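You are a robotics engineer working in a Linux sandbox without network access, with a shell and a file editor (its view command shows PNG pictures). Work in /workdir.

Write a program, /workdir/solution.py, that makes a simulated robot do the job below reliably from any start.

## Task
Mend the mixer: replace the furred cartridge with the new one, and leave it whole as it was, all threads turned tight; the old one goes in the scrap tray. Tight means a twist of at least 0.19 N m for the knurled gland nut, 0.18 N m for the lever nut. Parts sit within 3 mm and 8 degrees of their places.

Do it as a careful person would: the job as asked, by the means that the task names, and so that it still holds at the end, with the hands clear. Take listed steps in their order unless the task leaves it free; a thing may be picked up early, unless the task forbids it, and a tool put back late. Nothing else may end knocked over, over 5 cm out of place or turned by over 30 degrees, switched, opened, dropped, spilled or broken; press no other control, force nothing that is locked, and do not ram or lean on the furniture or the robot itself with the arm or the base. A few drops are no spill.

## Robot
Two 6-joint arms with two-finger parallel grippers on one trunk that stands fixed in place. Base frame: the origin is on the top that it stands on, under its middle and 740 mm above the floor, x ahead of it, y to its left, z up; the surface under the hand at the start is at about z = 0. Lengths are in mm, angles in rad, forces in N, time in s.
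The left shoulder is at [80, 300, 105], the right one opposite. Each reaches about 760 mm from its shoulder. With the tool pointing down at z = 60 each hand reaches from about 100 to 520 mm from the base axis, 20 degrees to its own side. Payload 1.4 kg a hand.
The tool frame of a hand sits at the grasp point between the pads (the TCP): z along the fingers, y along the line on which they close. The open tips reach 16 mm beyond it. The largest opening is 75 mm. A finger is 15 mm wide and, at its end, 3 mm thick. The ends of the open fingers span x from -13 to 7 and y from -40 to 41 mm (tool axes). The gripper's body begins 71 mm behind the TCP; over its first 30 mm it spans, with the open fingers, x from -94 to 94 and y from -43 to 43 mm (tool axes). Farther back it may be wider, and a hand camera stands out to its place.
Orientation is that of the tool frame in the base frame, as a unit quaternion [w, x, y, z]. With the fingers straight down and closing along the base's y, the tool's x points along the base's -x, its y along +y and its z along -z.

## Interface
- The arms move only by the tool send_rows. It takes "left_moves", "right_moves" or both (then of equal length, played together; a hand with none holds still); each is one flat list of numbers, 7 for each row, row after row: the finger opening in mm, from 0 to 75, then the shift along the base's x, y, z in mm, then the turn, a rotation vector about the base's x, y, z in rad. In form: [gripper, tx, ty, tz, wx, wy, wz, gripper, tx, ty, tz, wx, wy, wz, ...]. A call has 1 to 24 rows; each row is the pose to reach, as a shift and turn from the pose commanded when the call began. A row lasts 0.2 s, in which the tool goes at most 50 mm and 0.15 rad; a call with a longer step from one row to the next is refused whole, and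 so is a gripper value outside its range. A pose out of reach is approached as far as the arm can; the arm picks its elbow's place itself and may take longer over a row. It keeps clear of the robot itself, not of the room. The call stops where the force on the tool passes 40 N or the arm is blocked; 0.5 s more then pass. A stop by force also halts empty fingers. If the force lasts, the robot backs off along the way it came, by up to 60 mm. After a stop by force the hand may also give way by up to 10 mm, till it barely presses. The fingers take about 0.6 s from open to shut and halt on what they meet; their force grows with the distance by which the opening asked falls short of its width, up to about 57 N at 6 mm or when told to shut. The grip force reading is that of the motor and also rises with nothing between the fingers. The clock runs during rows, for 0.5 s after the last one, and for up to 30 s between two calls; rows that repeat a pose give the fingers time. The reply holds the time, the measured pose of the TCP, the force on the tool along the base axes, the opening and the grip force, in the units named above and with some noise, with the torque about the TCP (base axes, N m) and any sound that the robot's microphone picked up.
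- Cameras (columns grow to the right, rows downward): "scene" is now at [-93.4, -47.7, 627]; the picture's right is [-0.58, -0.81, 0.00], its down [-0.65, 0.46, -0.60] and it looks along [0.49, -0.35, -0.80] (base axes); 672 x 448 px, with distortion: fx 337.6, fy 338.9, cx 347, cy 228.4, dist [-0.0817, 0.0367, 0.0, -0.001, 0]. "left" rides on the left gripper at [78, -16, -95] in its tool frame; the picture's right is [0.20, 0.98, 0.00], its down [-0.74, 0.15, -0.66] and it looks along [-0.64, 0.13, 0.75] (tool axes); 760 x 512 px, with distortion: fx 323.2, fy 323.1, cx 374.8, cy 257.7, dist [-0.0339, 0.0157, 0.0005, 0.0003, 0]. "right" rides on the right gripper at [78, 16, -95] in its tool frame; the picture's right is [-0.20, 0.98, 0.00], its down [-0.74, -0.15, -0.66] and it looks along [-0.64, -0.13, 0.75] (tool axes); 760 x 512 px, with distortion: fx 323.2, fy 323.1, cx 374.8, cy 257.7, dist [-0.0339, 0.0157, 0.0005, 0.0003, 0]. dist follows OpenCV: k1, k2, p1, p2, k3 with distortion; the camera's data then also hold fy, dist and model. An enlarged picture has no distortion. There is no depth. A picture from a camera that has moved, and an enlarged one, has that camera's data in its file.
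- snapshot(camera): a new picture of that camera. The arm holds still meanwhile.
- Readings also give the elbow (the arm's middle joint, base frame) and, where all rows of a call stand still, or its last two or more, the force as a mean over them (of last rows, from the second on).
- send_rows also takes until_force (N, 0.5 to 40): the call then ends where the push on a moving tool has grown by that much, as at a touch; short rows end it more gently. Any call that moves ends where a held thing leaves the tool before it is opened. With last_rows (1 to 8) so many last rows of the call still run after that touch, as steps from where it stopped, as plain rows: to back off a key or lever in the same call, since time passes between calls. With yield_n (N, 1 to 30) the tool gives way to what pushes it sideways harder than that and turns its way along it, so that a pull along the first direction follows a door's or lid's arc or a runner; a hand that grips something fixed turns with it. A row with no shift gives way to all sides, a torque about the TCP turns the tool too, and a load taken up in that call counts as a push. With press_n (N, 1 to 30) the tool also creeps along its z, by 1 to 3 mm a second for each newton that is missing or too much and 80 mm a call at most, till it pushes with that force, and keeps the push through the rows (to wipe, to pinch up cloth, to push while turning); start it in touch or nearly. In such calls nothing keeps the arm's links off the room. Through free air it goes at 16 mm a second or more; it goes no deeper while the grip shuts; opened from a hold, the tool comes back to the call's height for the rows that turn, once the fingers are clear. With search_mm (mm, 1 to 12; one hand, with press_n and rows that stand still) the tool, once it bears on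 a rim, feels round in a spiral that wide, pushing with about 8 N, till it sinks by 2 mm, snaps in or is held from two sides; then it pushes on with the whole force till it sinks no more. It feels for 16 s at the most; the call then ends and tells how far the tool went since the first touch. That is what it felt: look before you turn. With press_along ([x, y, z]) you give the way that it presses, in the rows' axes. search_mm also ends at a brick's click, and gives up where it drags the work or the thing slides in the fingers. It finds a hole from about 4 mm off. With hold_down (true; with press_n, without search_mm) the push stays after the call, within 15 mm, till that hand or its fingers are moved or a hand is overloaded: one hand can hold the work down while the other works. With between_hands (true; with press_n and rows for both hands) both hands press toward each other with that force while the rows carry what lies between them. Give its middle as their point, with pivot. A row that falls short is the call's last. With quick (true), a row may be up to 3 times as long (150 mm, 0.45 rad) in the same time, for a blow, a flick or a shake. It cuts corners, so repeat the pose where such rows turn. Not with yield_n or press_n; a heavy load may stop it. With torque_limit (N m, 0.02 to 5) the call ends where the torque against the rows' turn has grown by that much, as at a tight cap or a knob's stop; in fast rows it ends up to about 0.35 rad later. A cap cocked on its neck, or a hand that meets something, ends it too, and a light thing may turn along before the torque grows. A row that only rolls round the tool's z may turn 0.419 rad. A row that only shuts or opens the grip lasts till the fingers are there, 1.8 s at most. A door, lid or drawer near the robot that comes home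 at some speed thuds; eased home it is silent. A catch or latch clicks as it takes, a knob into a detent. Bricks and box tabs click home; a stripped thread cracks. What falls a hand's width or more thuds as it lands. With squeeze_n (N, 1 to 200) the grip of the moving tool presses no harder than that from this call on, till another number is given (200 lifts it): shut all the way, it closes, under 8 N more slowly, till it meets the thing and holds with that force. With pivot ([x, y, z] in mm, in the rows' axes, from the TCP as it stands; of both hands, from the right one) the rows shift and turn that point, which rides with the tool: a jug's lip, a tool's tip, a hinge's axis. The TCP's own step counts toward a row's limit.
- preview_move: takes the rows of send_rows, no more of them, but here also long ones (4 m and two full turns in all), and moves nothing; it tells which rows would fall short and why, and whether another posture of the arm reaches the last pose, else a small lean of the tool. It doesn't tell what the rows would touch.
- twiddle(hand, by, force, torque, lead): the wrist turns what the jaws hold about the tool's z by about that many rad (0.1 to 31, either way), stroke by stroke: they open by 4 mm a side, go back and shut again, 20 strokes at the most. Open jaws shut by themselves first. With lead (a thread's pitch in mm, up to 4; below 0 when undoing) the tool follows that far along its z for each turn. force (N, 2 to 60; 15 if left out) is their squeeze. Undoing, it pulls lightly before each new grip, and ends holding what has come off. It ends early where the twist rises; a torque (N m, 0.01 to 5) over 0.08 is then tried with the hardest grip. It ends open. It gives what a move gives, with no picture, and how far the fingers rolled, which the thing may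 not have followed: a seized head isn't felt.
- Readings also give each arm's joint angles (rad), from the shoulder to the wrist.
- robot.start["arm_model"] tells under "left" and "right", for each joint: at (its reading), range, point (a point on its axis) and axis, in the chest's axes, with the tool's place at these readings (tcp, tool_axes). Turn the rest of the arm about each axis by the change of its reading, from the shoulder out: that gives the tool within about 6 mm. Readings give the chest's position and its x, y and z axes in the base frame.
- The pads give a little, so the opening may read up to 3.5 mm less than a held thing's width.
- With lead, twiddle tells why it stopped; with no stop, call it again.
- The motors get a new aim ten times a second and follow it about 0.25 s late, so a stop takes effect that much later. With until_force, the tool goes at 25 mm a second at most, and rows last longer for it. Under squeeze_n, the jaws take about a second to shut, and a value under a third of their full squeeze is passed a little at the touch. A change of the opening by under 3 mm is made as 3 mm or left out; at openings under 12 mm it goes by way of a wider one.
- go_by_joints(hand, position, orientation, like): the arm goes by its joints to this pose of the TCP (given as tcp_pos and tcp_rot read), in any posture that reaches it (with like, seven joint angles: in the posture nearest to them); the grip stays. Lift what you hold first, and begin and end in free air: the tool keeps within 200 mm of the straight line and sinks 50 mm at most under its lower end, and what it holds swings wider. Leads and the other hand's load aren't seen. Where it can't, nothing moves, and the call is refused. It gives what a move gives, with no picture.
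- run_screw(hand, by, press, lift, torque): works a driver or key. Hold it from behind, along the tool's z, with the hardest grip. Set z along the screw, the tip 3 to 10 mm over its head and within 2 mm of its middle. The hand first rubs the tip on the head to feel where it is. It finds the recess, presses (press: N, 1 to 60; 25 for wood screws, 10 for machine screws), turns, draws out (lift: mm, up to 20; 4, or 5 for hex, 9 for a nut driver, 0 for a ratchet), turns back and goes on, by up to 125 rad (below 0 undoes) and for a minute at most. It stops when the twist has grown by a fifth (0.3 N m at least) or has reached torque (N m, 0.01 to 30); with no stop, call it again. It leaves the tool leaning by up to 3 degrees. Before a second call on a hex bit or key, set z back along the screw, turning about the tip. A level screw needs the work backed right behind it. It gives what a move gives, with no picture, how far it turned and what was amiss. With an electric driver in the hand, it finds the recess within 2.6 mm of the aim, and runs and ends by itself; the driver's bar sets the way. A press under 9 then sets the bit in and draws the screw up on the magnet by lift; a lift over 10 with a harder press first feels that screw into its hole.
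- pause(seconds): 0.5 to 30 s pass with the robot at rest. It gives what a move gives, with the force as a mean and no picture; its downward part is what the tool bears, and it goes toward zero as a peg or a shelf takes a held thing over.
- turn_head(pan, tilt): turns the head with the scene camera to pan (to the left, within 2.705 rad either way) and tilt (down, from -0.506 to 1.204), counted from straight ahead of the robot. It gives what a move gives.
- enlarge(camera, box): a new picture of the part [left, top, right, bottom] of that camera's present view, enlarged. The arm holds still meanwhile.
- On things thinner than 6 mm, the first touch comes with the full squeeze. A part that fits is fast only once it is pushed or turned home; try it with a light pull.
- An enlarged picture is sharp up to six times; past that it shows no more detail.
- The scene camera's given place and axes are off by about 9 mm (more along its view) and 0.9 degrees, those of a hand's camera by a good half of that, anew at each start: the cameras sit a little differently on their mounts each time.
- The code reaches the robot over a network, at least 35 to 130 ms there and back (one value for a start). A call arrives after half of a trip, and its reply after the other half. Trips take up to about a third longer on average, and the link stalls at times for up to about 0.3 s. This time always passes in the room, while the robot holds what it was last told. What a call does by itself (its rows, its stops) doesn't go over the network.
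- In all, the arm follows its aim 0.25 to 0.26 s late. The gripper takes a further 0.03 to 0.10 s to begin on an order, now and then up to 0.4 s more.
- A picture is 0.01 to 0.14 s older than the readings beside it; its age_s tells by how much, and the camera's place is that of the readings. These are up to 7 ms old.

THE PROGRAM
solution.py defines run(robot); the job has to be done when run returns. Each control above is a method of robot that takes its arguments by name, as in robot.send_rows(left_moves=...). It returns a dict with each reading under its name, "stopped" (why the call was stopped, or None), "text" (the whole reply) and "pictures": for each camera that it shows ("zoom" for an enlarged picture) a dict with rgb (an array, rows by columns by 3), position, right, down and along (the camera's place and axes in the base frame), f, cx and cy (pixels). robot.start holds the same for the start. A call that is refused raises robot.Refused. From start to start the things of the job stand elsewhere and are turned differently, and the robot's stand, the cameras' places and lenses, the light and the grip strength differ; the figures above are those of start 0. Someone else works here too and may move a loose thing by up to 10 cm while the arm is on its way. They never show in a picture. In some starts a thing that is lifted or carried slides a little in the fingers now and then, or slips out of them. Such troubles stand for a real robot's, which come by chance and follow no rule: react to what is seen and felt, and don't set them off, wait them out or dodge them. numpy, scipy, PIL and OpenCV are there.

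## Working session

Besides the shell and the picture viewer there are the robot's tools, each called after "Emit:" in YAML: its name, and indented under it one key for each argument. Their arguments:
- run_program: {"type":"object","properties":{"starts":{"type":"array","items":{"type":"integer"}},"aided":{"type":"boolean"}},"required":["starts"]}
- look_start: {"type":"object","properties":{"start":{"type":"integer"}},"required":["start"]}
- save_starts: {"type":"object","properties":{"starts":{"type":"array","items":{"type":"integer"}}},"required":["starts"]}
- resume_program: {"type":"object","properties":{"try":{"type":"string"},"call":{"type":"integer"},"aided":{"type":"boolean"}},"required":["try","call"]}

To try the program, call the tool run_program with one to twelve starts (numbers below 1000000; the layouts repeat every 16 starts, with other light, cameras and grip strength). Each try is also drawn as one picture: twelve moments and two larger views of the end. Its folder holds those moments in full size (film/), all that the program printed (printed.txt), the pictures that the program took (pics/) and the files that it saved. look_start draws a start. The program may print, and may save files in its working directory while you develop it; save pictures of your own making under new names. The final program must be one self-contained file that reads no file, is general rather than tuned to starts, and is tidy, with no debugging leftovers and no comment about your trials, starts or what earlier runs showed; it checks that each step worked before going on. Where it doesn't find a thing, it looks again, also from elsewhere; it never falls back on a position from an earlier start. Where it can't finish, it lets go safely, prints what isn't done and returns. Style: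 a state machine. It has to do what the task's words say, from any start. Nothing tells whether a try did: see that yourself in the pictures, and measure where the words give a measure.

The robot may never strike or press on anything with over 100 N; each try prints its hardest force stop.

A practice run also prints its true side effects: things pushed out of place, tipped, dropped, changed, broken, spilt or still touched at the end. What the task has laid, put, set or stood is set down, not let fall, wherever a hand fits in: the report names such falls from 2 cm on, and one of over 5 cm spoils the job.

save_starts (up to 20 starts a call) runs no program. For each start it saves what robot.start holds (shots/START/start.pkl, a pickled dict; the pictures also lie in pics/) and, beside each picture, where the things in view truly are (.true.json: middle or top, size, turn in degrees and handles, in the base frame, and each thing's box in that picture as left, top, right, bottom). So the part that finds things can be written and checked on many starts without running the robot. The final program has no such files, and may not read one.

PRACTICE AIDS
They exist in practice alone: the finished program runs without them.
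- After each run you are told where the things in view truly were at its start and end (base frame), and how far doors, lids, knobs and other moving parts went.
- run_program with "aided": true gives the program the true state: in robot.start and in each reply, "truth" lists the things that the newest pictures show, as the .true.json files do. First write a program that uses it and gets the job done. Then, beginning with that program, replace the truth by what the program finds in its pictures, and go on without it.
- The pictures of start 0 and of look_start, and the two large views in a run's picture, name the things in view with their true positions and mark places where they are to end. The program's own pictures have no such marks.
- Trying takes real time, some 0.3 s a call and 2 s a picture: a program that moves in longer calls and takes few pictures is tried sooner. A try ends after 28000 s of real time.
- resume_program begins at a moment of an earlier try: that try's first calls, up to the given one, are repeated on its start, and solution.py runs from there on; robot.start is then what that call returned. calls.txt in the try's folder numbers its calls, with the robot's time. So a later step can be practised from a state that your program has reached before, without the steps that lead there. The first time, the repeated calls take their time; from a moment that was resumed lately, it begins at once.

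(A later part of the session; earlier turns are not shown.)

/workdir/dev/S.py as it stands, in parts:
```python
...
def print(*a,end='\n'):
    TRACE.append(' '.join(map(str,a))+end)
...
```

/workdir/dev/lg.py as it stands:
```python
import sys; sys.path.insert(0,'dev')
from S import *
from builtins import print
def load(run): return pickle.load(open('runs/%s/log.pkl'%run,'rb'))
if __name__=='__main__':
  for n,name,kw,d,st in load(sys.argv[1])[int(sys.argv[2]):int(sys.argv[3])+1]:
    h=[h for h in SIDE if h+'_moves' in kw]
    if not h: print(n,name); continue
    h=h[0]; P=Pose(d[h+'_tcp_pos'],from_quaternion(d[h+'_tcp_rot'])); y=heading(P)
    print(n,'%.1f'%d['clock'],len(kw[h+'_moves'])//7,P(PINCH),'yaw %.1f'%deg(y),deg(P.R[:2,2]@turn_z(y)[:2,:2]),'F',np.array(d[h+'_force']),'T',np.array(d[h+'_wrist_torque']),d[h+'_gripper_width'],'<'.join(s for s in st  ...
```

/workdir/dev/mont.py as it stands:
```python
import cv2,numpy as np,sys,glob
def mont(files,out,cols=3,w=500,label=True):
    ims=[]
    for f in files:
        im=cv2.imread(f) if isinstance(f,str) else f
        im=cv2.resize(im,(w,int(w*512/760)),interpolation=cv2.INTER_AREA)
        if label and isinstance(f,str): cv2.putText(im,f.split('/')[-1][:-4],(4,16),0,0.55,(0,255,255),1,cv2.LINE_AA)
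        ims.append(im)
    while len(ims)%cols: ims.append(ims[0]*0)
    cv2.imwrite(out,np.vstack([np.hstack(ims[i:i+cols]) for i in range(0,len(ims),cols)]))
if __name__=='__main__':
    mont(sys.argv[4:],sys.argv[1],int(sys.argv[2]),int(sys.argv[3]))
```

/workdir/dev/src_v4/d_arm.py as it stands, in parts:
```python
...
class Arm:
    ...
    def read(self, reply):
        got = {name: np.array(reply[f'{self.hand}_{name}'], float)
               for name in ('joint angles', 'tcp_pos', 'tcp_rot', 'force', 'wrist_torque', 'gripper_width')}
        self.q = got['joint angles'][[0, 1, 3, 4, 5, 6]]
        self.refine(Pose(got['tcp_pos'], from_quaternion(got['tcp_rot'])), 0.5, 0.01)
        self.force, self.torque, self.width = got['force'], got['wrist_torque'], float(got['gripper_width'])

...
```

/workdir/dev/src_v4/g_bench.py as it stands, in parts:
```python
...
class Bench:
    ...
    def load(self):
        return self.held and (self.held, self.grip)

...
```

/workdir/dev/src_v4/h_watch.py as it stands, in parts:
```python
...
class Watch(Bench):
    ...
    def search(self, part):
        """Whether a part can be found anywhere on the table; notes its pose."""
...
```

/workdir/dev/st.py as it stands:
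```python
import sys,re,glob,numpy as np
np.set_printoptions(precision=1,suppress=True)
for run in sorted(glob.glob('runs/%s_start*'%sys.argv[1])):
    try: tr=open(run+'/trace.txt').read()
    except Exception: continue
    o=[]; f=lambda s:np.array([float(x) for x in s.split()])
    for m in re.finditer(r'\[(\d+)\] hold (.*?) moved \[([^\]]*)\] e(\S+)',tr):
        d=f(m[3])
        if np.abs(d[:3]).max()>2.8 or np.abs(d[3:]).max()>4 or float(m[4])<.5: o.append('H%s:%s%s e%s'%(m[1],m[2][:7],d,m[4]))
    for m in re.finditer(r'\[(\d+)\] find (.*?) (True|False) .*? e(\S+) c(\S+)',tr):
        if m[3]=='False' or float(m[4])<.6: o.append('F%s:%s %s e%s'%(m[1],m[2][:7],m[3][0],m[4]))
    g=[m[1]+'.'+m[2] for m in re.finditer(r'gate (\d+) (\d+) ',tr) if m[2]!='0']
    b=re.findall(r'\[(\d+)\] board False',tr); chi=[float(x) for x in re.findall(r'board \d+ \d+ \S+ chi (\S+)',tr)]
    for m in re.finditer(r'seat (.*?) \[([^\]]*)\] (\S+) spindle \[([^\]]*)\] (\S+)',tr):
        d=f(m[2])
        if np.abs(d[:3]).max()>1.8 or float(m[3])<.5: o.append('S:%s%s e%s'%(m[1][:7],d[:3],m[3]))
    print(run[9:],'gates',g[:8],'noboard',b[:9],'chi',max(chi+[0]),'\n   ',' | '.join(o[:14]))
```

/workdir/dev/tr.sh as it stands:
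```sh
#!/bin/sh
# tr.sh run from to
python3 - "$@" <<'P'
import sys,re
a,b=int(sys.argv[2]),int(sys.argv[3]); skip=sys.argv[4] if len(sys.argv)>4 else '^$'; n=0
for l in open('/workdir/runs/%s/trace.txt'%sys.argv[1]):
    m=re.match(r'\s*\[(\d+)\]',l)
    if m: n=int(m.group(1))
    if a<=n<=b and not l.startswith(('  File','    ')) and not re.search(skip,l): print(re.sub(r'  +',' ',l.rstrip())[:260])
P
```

```bash
cd /workdir && echo 118; python3 dev/lg.py 028_start118 572 578 | cut -c1-170; dev/tr.sh 028_start118 570 600 'settle' | cut -c1-420 | head -24; echo 120;  python3 dev/lg.py 028_start120 269 286 | cut -c1-170; dev/tr.sh 028_start120 262 290 'settle' | cut -c1-460
```

```text
118
572 827.7 1 [431.28 285.59  36.24] yaw -3.7 [10.95  0.23] F [ 0.3  0.1 -0.4] T [-0.01  0.    0.01] 55.9 grip<close_on<fetch<run<run
573 829.3 5 [431.46 285.8   60.53] yaw -3.7 [10.83  0.23] F [-1.  -1.4 -2.9] T [ 0.02 -0.03  0.  ] 55.9 follow<slide<rise<fetch<run<run
574 enlarge
575 832.9 9 [430.81 285.9  133.02] yaw -3.7 [10.61  0.22] F [-1.  -0.4 -0.5] T [-0.01  0.01  0.04] 0.0 follow<slide<rise<withdraw<travel<fit
576 833.9 2 [430.71 285.69 133.22] yaw -3.8 [10.61  0.23] F [2.3 1.  1.4] T [ 0.    0.05 -0.01] 0.0 bear<recover<run<run<<module><_run_code
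577 834.9 1 [430.71 286.1  133.22] yaw -3.7 [10.61  0.22] F [ 1.4 -0.4  0.7] T [0.   0.03 0.05] 17.9 grip<recover<run<run<<module>
578 go_by_joints
 [572] grip 0 -> 55.9 [432.91 286.4 35.91] F [ 0.3 0.1 -0.4] T [-0.01 0. 0.01]
 [574] hold chrome sleeve moved [ 0.3 -0.12 0.8 0.07 -0.1 -0. ] e0.62 w55.9 TRUE d[-2.36 2.56 -0.57] yaw -0.0 tilt 0
[574] 829s == fit chrome sleeve ['red']
 [575] stopped in row 9 (left hand): the held thing left the tool; the commanded pose is now the measured one
TRUTH {'new car': ([350.0, 120.0, 79.0], 90.0, 0), 'chrome ': ([426.0, 284.0, 29.0], 2.0, 90), 'mixer l': ([434.0, 370.0, 8.0], -79.0, 3), 'lever n': ([346.0, 284.0, 8.0], 9.0, 0), 'scrap t': ([330.0, -190.0, 13.0], -90.0, 0), 'body wa': ([135.0, -460.0, 52.0]
[575] TROUBLE stopped in row 9 (left hand): the held thing left the tool; the commanded pose is now the ['withdraw', 'rise', 'slide', 'follow', 'send']
fit: stopped in row 9 (left hand): the held thing left the tool; the commanded pose is now the measured one
[575] 833s == recover chrome sleeve ['red']
 [577] grip 18 -> 17.9 [431.95 286.68 133.2 ] F [ 1.4 -0.4 0.7] T [0. 0.03 0.05]
 [578] go_by_joints None []
[578] 836s == hunt ['red']
 [580] find chrome sleeve False [414.09 282.81 -0.29] yaw 29.0 e0.13 c0 TRUE d[1.45 3.5 0. ] yaw -0.0 tilt 90
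 [582] find chrome sleeve False [406.51 282.97 0.11] yaw 29.0 e0.17 c0 TRUE d[-20.55 -0.5 0. ] yaw -0.0 tilt 90
 [583] find chrome sleeve False [410.07 198.44 0.03] yaw 29.0 e0.06 c0 TRUE d[-20.55 -84.5 0. ] yaw -0.0 tilt 90
 [584] find chrome sleeve False [400.41 217.33 10.21] yaw 29.0 e0.07 c0 TRUE d[-30.55 -56.5 10. ] yaw -0.0 tilt 90
 [587] find chrome sleeve False [403.87 284.57 -0.23] yaw 29.0 e0.21 c0 TRUE d[-26.55 1.5 0. ] yaw -0.0 tilt 90
 [588] find chrome sleeve False [348.01 207.91 9.4 ] yaw 29.0 e0.11 c0 TRUE d[-82.55 -74.5 10. ] yaw -0.0 tilt 90
 [589] find chrome sleeve False [395.37 197.84 9.74] yaw 29.0 e0.08 c0 TRUE d[-36.55 -84.5 10. ] yaw -0.0 tilt 90
 [592] find chrome sleeve False [413.58 288.6 -0.19] yaw 29.0 e0.16 c0 TRUE d[-16.55 5.5 0. ] yaw -0.0 tilt 90
 [593] find chrome sleeve False [305.19 -9.21 -0.5 ] yaw 29.0 e0.14 c0 TRUE d[-126.55 -288.5 0. ] yaw -0.0 tilt 90
 [594] find chrome sleeve False [ 296.37 -131.33 0.23] yaw 29.0 e0.20 c0 TRUE d[-134.55 -414.5 0. ] yaw -0.0 tilt 90
 [597] find chrome sleeve False [423.44 283.9 -0.21] yaw 29.0 e0.16 c0 TRUE d[-8.55 -0.5 0. ] yaw -0.0 tilt 90
 [598] find chrome sleeve False [415.9 259.06 -0.49] yaw 29.0 e0.10 c0 TRUE d[-16.55 -24.5 0. ] yaw -0.0 tilt 90
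 [599] find chrome sleeve False [327.88 882.26 -0.33] yaw 29.0 e0.05 c0 TRUE d[-102.55 599.5 0. ] yaw -0.0 tilt 90
120
269 451.9 3 [203.39  77.1   84.22] yaw 64.7 [10.43 -0.39] F [0.2 0.3 0.3] T [0.02 0.   0.03] 55.1 settle<approach<take_hold<run<run
270 453.2 3 [203.66  76.89  84.21] yaw 65.1 [10.33 -0.36] F [0.9 0.3 0.6] T [ 0.02  0.01 -0.01] 55.1 settle<approach<take_hold<run<run
271 455.4 1 [203.03  77.1   84.21] yaw 65.1 [10.29 -0.2 ] F [ 0.1  0.1 -0.3] T [ 0.    0.01 -0.01] 33.8 grip<close_on<take_hold<run<run
272 456.9 4 [203.14  77.08  89.51] yaw 65.1 [10.23 -0.3 ] F [-1.8 -5.1 -2.5] T [ 0.04 -0.03 -0.01] 33.8 follow<slide<pull<pull_off<run<run
273 459.6 10 [199.22  68.9  119.94] yaw 65.2 [ 8.31 -0.16] F [-0.2  0.7  0. ] T [ 0.05 -0.12  0.06] 4.9 follow<slide<lift_clear<run<run<<module>
274 461.2 2 [198.84  68.91 120.04] yaw 65.3 [ 8.4  -0.22] F [-0.1  1.9  0.5] T [-0.04  0.04  0.01] 4.6 bear<recover<run<run<<module><_run_code
275 462.9 5 [198.37  68.34 143.91] yaw 65.4 [ 7.58 -0.25] F [-1.1 -5.1 -3.7] T [-0.03  0.02  0.01] 4.6 follow<slide<rise<withdraw<recover<run
276 go_by_joints
277 467.3 14 [ 153.74 -107.63   99.73] yaw 13.7 [10.75 -1.39] F [0.4 2.9 1.7] T [-0.05  0.04  0.02] 4.6 follow<travel<park<run<run<<module>
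278 snapshot
279 471.1 14 [ 322.65 -288.99  100.08] yaw -2.1 [ 9.49 -0.51] F [-4.3  0.8 -2.5] T [-0.06  0.05 -0.02] 4.6 follow<travel<park<run<run<<module>
280 snapshot
281 472.8 4 [ 302.63 -322.53   99.6 ] yaw -10.0 [ 9.99 -0.15] F [3.4 1.2 1.2] T [-0.05  0.05 -0.01] 4.6 follow<travel<park<run<run<<module>
282 snapshot
283 474.6 4 [ 288.77 -300.93  100.3 ] yaw -4.8 [10.06 -0.14] F [ 3.7 -1.5  1.4] T [0.02 0.   0.  ] 4.6 follow<travel<park<run<run<<module>
284 snapshot
285 476.6 6 [ 289.62 -299.52   32.99] yaw -4.8 [ 9.84 -0.15] F [-0.1 -0.5  0.1] T [-0.02 -0.04  0.06] 0.0 follow<slide<set_down<park<run<run
286 477.7 2 [ 289.1  -299.72   33.09] yaw -5.0 [ 9.72 -0.15] F [-1.1 -0.2 -0.3] T [-0.01 -0.04  0.04] 0.0 bear<recover<run<run<<module><_run_code
board 1 216 0.95 chi 7.5 [266] board True [-1.56 -0.17 -0.99 -0.22 0.1 0.27]
 [271] grip 0 -> 33.8 [205.43 89.22 80.76] F [ 0.1 0.1 -0.3] T [ 0. 0.01 -0.01]
[271] 455s == pull_off ['whi']
 [273] stopped in row 6 (right hand): the held thing left the tool; the commanded pose is now the measured one
TRUTH {'new car': ([115.0, 2.0, 45.0], 21.0, 0), 'chrome ': ([375.0, 22.0, 29.0], -69.0, 0), 'mixer l': ([221.0, -122.0, 8.0], -43.0, 3), 'lever n': ([302.0, -41.0, 8.0], 11.0, 0), 'leaflet': ([339.0, 332.0, 133.0], -33.0, 0), 'scrap t': ([403.0, -148.0, 13.0]
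[273] TROUBLE stopped in row 6 (right hand): the held thing left the tool; the commanded pose is now the ['_run_code', 'lift_clear', 'slide', 'follow', 'send']
lift_clear: stopped in row 6 (right hand): the held thing left the tool; the commanded pose is now the measured one
[273] 460s == recover white ring ['fur']
 [276] go_by_joints None []
[276] 464s == park white ring ['fur']
strange 21
[278] 467s == park white ring ['fur']
strange 41
[280] 471s == park white ring ['fur']
strange 6
[282] 473s == park white ring ['fur']
strange 1
 [285] stopped in row 6 (right hand): the held thing left the tool; the commanded pose is now the measured one
TRUTH {'new car': ([115.0, 2.0, 45.0], 21.0, 0), 'chrome ': ([375.0, 22.0, 29.0], -69.0, 0), 'mixer l': ([221.0, -122.0, 8.0], -43.0, 3), 'lever n': ([302.0, -41.0, 8.0], 11.0, 0), 'leaflet': ([339.0, 332.0, 133.0], -33.0, 0), 'scrap t': ([403.0, -148.0, 13.0]
[285] TROUBLE stopped in row 6 (right hand): the held thing left the tool; the commanded pose is now the ['park', 'set_down', 'slide', 'follow', 'send']
park: stopped in row 6 (right hand): the held thing left the tool; the commanded pose is now the measured one
[285] 477s == recover white ring ['fur']
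 [287] grip 18 -> 18.1 [ 299.74 -298.87 33.45] F [-0.8 -0.1 -0.4] T [-0.03 0. -0.03]
 [289] go_by_joints None []
[289] 482s == hunt ['fur']
```

```bash
cd /workdir && for x in "114 402 409" "115 379 383" "116 643 647" "123 431 435" "121 240 245" "122 76 82"; do set -- $x; echo == $1; python3 dev/lg.py 028_start$1 $2 $3 | cut -c1-150; done; python3 - <<'E'
import re
for s in (114,115,116,121,122,123):
    t=open('/workdir/runs/028_start%d/trace.txt'%s).read()
    m=re.search(r'TRUTH (.*)',t); d=eval(m[1]); print(s,{k:v for k,v in d.items() if k[:3] in('knu','lev','pre','sca','fur')})
E
```

```text
== 114
402 624.8 3 [200.95  82.64  87.5 ] yaw 68.7 [17.2   1.25] F [-0.6 -1.2 -1.2] T [-0.02 -0.01  0.03] 49.1 settle<pass_gate<fit<run<run
403 626.7 6 [200.95  82.6   77.19] yaw 68.7 [17.05  1.22] F [-0.2 -0.1  1.2] T [-0.08  0.02 -0.01] 49.1 follow<slide<rise<pass_gate<fit<run
404 628.1 4 [201.06  83.32  75.5 ] yaw 68.8 [17.15  1.14] F [1.1 1.7 6.4] T [-0.19  0.1  -0.09] 49.1 follow<slide<fit<run<run<<module>
405 632.9 18 [237.33  74.97  80.65] yaw 164.6 [11.04  0.91] F [-0.4 -1.5  0.2] T [ 0.02 -0.05  0.01] 0.0 follow<screw<start_thread<run<run<<modul
406 634.0 2 [237.95  74.86  80.54] yaw 164.6 [10.93  0.89] F [-0.3 -0.9  0.2] T [ 0.   -0.04  0.  ] 0.0 bear<recover<run<run<<module><_run_code
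407 635.0 1 [237.96  74.89  80.54] yaw 164.6 [10.95  0.78] F [0.8 0.1 0.4] T [ 0.    0.   -0.04] 18.0 grip<recover<run<run<<module>
408 636.5 4 [237.68  73.22  92.35] yaw 164.6 [11.06  1.6 ] F [-3.3 -4.8 -2.5] T [-0.01 -0.06 -0.06] 18.0 follow<slide<rise<withdraw<recover<run
409 go_by_joints
== 115
379 564.7 6 [ 301.18 -126.48   76.53] yaw 35.7 [12.92  0.02] F [0.3 0.1 1.2] T [-0.01  0.05  0.  ] 48.8 follow<slide<rise<pass_gate<fit<run
380 566.1 4 [ 301.31 -126.6    74.54] yaw 35.9 [13.   -0.14] F [0.7 1.5 6.3] T [-0.13  0.15 -0.06] 48.8 follow<slide<fit<run<run<<module>
381 571.0 19 [ 332.44 -147.63   80.03] yaw 143.1 [ 3.41 -1.16] F [ 0.5 -1.   0.1] T [-0.03  0.    0.  ] 1.1 follow<screw<start_thread<run<run<<modul
382 572.0 2 [ 332.76 -147.93   80.12] yaw 143.1 [ 3.3  -1.19] F [ 0.4 -0.9  0.1] T [ 0.04 -0.03  0.05] 1.1 bear<recover<run<run<<module><_run_code
383 572.9 1 [ 332.76 -147.83   80.12] yaw 143.1 [ 3.3  -1.19] F [0.2 0.4 0.3] T [ 0.   -0.03  0.01] 19.1 grip<recover<run<run<<module>
== 116
643 942.9 6 [ 252.45 -184.17  125.44] yaw 31.9 [ 8.34 -0.36] F [1.4 1.7 3.6] T [-0.12  0.01 -0.02] 25.1 follow<slide<rise<pass_gate<fit<run
644 944.2 4 [ 252.55 -184.04  125.35] yaw 31.9 [ 8.77 -0.48] F [3.5 2.2 4.9] T [-0.3   0.18 -0.01] 25.1 follow<slide<fit<run<run<<module>
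645 948.0 17 [ 247.11 -163.8   126.26] yaw 117.3 [14.99  1.13] F [ 0.   0.4 -0.3] T [-0.03  0.06  0.04] 0.0 follow<screw<start_thread<run<run<<modul
646 949.0 2 [ 246.48 -163.57  126.27] yaw 116.4 [15.12  1.47] F [-0.4  1.2  1.4] T [-0.01  0.02  0.04] 0.0 bear<recover<run<run<<module><_run_code
647 950.0 1 [ 247.01 -163.23  126.27] yaw 116.3 [15.23  1.28] F [ 0.8  0.3 -0.2] T [0.04 0.03 0.03] 18.0 grip<recover<run<run<<module>
== 123
431 654.7 5 [207.73  73.41  72.66] yaw 68.9 [14.92  1.85] F [-1.8 -2.6  1.1] T [ 0.   -0.02 -0.02] 49.3 follow<slide<rise<pass_gate<fit<run
432 656.1 4 [207.84  73.49  72.55] yaw 69.0 [14.87  1.74] F [0.5 1.8 7.4] T [-0.09  0.01 -0.06] 49.3 follow<slide<fit<run<run<<module>
433 660.8 17 [240.35  62.43  78.3 ] yaw 159.1 [11.85  2.96] F [ 0.7 -0.6  0.2] T [ 0.02 -0.01  0.01] 0.0 follow<screw<start_thread<run<run<<modul
434 661.8 2 [240.65  62.23  78.4 ] yaw 159.1 [11.85  2.96] F [ 0.1 -0.1 -1.5] T [ 0.03 -0.02  0.03] 0.0 bear<recover<run<run<<module><_run_code
435 662.8 1 [240.65  62.13  78.4 ] yaw 159.1 [11.85  2.96] F [-1.3 -0.7 -0.8] T [ 0.02 -0.06  0.  ] 18.0 grip<recover<run<run<<module>
== 121
240 410.0 4 [ 304.14 -134.26   86.5 ] yaw 34.2 [ 9.99 -1.27] F [-0.5 -0.3 -2.6] T [ 0.03 -0.04  0.01] 34.0 follow<slide<pull<pull_off<run<run
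241 412.7 10 [ 303.77 -133.81  137.29] yaw 34.3 [ 9.63 -1.29] F [-3.9 -3.  -2.9] T [0.05 0.01 0.  ] 34.0 follow<slide<lift_clear<run<run<<module>
242 enlarge
243 416.9 17 [203.14 -23.39 102.07] yaw 108.7 [ 9.32 -0.06] F [ 0.6 -0.4  3.1] T [-0.07  0.01 -0.03] 19.2 follow<travel<park<run<run<<module>
244 418.1 2 [203.65 -23.57 102.18] yaw 108.5 [ 9.39 -0.14] F [0.6 0.7 0.8] T [-0.03 -0.02  0.01] 0.0 bear<recover<run<run<<module><_run_code
245 419.1 1 [203.75 -23.77 102.38] yaw 108.5 [ 9.39 -0.14] F [-0.6  0.1  0.3] T [ 0.01  0.02 -0.01] 18.0 grip<recover<run<run<<module>
== 122
76 138.4 4 [ 255.57 -136.19  138.1 ] yaw 40.2 [ 9.77 -1.86] F [-2.2 -1.7 -3. ] T [ 0.03  0.01 -0.05] 24.4 follow<slide<lift_clear<run<run<<module>
77 enlarge
78 141.3 10 [126.87 -58.02 100.39] yaw 74.3 [ 9.54 -1.77] F [2.  2.3 1.3] T [-0.03  0.06  0.08] 24.4 follow<travel<park<run<run<<module>
79 snapshot
80 143.0 6 [125.84 -54.71  39.1 ] yaw 74.7 [ 9.99 -1.58] F [-0.7  0.   1.3] T [-0.06  0.01 -0.07] 0.0 follow<slide<set_down<park<run<run
81 143.9 2 [126.37 -54.36  39.31] yaw 74.6 [10.24 -1.62] F [ 0.7 -0.2 -0.2] T [ 0.    0.02 -0.01] 0.0 bear<recover<run<run<<module><_run_code
82 144.9 1 [126.17 -54.36  39.31] yaw 74.6 [10.24 -1.62] F [ 0.3 -0.2  0.4] T [-0.01  0.01 -0.01] 18.0 grip<recover<run<run<<module>
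114 {'lever n': ([139.0, -39.0, 8.0], 37.0, 0), 'furred ': ([401.0, -153.0, 49.0], -93.0, 0), 'scald s': ([190.0, -74.0, 5.0], 3.0, 0), 'knurled': ([198.0, 85.0, 71.0], 26.0, 0), 'pressur': ([199.0, 84.0, 78.0], -39.0, 0)}
115 {'lever n': ([167.0, -65.0, 8.0], 11.0, 0), 'furred ': ([375.0, -370.0, 49.0], -138.0, 0), 'scald s': ([405.0, -107.0, 5.0], -165.0, 0), 'knurled': ([300.0, -130.0, 71.0], -91.0, 0), 'pressur': ([300.0, -131.0, 78.0], -97.0, 0)}
116 {'lever n': ([250.0, -180.0, 127.0], -36.0, 0), 'furred ': ([233.0, -498.0, 49.0], -169.0, 0), 'scald s': ([250.0, -181.0, 90.0], -91.0, 0), 'knurled': ([250.0, -180.0, 67.0], -18.0, 0), 'pressur': ([250.0, -181.0, 78.0], -91.0, 0)}
121 {'lever n': ([171.0, -69.0, 8.0], 7.0, 0), 'furred ': ([300.0, -130.0, 79.0], -90.0, 0), 'scald s': ([252.0, 28.0, 5.0], -67.0, 0), 'knurled': ([277.0, -326.0, 19.0], -59.0, 0), 'pressur': ([183.0, -36.0, 4.0], -51.0, 0)}
122 {'lever n': ([193.0, 15.0, 13.0], -99.0, 90), 'furred ': ([250.0, -130.0, 79.0], -89.0, 0)}
123 {'lever n': ([130.0, -33.0, 8.0], 37.0, 0), 'furred ': ([402.0, -156.0, 49.0], -92.0, 0), 'scald s': ([108.0, 26.0, 5.0], -34.0, 0), 'knurled': ([198.0, 85.0, 71.0], 16.0, 0), 'pressur': ([197.0, 84.0, 78.0], 48.0, 0)}
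```

```bash
cd /workdir && python3 dev/st.py 028 | cut -c1-420; python3 - <<'E'
import pickle
for s,n in ((114,405),(115,381),(116,645),(123,433),(121,243),(122,80),(118,575),(120,273)):
    L=pickle.load(open('/workdir/runs/028_start%d/log.pkl'%s,'rb')); h='left' if s==118 else 'right'
    print(s,[d.get(h+'_gripper_force') for m,name,kw,d,st in L if n-5<=m<=n and name=='send_rows'], [l for m,name,kw,d,st in L if m==n for l in d['text'].split('\n') if 'sound' in l or 'heard' in l])
E
```

```text
start112 gates [] noboard [] chi 27.4 
    F271:new car F e0.72 | F282:new car F e0.69 | F293:new car F e0.69 | F304:new car F e0.70 | F315:new car F e0.70 | F326:new car F e0.72
start113 gates [] noboard [] chi 27.5 
    
start114 gates [] noboard [] chi 13.4 
    F622:lever T e0.57
start115 gates [] noboard [] chi 18.4 
    H286:new car[ 0.   0.2 -3.   0.2 -2.3  1. ] e0.59
start116 gates [] noboard [] chi 27.2 
    
start117 gates [] noboard [] chi 40.0 
    F312:new car F e0.24 | F321:new car F e0.59
start118 gates [] noboard [] chi 37.6 
    H249:gland n[ 1.3 -0.1 -3.5 -0.  -3.1  0. ] e0.73 | F580:chrome  F e0.13 | F582:chrome  F e0.17 | F583:chrome  F e0.06 | F584:chrome  F e0.07 | F587:chrome  F e0.21 | F588:chrome  F e0.11 | F589:chrome  F e0.08 | F592:chrome  F e0.16 | F593:chrome  F e0.14 | F594:chrome  F e0.20 | F597:chrome  F e0.16 | F598:chrome  F e0.10 | F599:chrome  F e0.05
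start119 gates ['7.1', '7.2'] noboard [] chi 11.8 
    
start120 gates [] noboard [] chi 7.5 
    F291:white r F e0.00 | F293:white r F e0.11 | F294:white r F e0.11 | F295:white r F e0.11 | F298:white r F e0.06 | F299:white r F e0.09 | F300:white r F e0.15 | F303:white r F e0.07 | F304:white r F e0.07 | F305:white r F e0.06 | F309:white r F e0.36 | F310:white r F e0.18 | F311:white r F e0.16 | F315:white r F e0.14
start121 gates [] noboard [] chi 44.9 
    F274:new car F e0.19
start122 gates [] noboard [] chi 5.6 
    F86:lever n F e0.00 | F88:lever n F e0.29 | F89:lever n F e0.20 | F90:lever n F e0.25 | F93:lever n F e0.19 | F94:lever n F e0.19 | F95:lever n F e0.25 | F98:lever n F e0.24 | F99:lever n F e0.14 | F100:lever n F e0.22 | F103:lever n F e0.22 | F104:lever n F e0.25 | F105:lever n F e0.15 | F108:lever n F e0.11
start123 gates [] noboard [] chi 13.8 
    H134:lever[-0.1 -0.   0.  -0.  -6.1 -0.6] e0.68 | S:lever[ 1.7  1.7 -2.5] e0.55
114 [52.2, 52.3, 51.9, 52.3, 50.9, 38.1] []
115 [56.6, 56.8, 56.9, 57.0, 56.9, 57.1] []
116 [56.1, 55.9, 56.0, 56.5, 30.8] []
123 [52.2, 53.0, 52.4, 52.5, 53.0, 41.2] []
121 [0.1, 16.0, 15.9, 16.2, 0.1] ['heard: thud']
122 [55.9, 56.1, 56.0, 43.3] []
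118 [0.0, 0.0, 35.7, 35.6, 7.4] []
120 [0.1, 0.1, 0.0, 17.0, 16.3, 5.0] []
```

```bash
cd /workdir && python3 dev/mont.py /tmp/m.jpg 3 500 runs/028_start118/v0580.jpg runs/028_start118/v0592.jpg runs/028_start118/v0597.jpg runs/028_start122/v0088.jpg runs/028_start122/v0093.jpg runs/028_start122/v0098.jpg runs/028_start120/v0297.jpg runs/028_start120/v0302.jpg runs/028_start120/v0309.jpg
```

```text
(no output)
```

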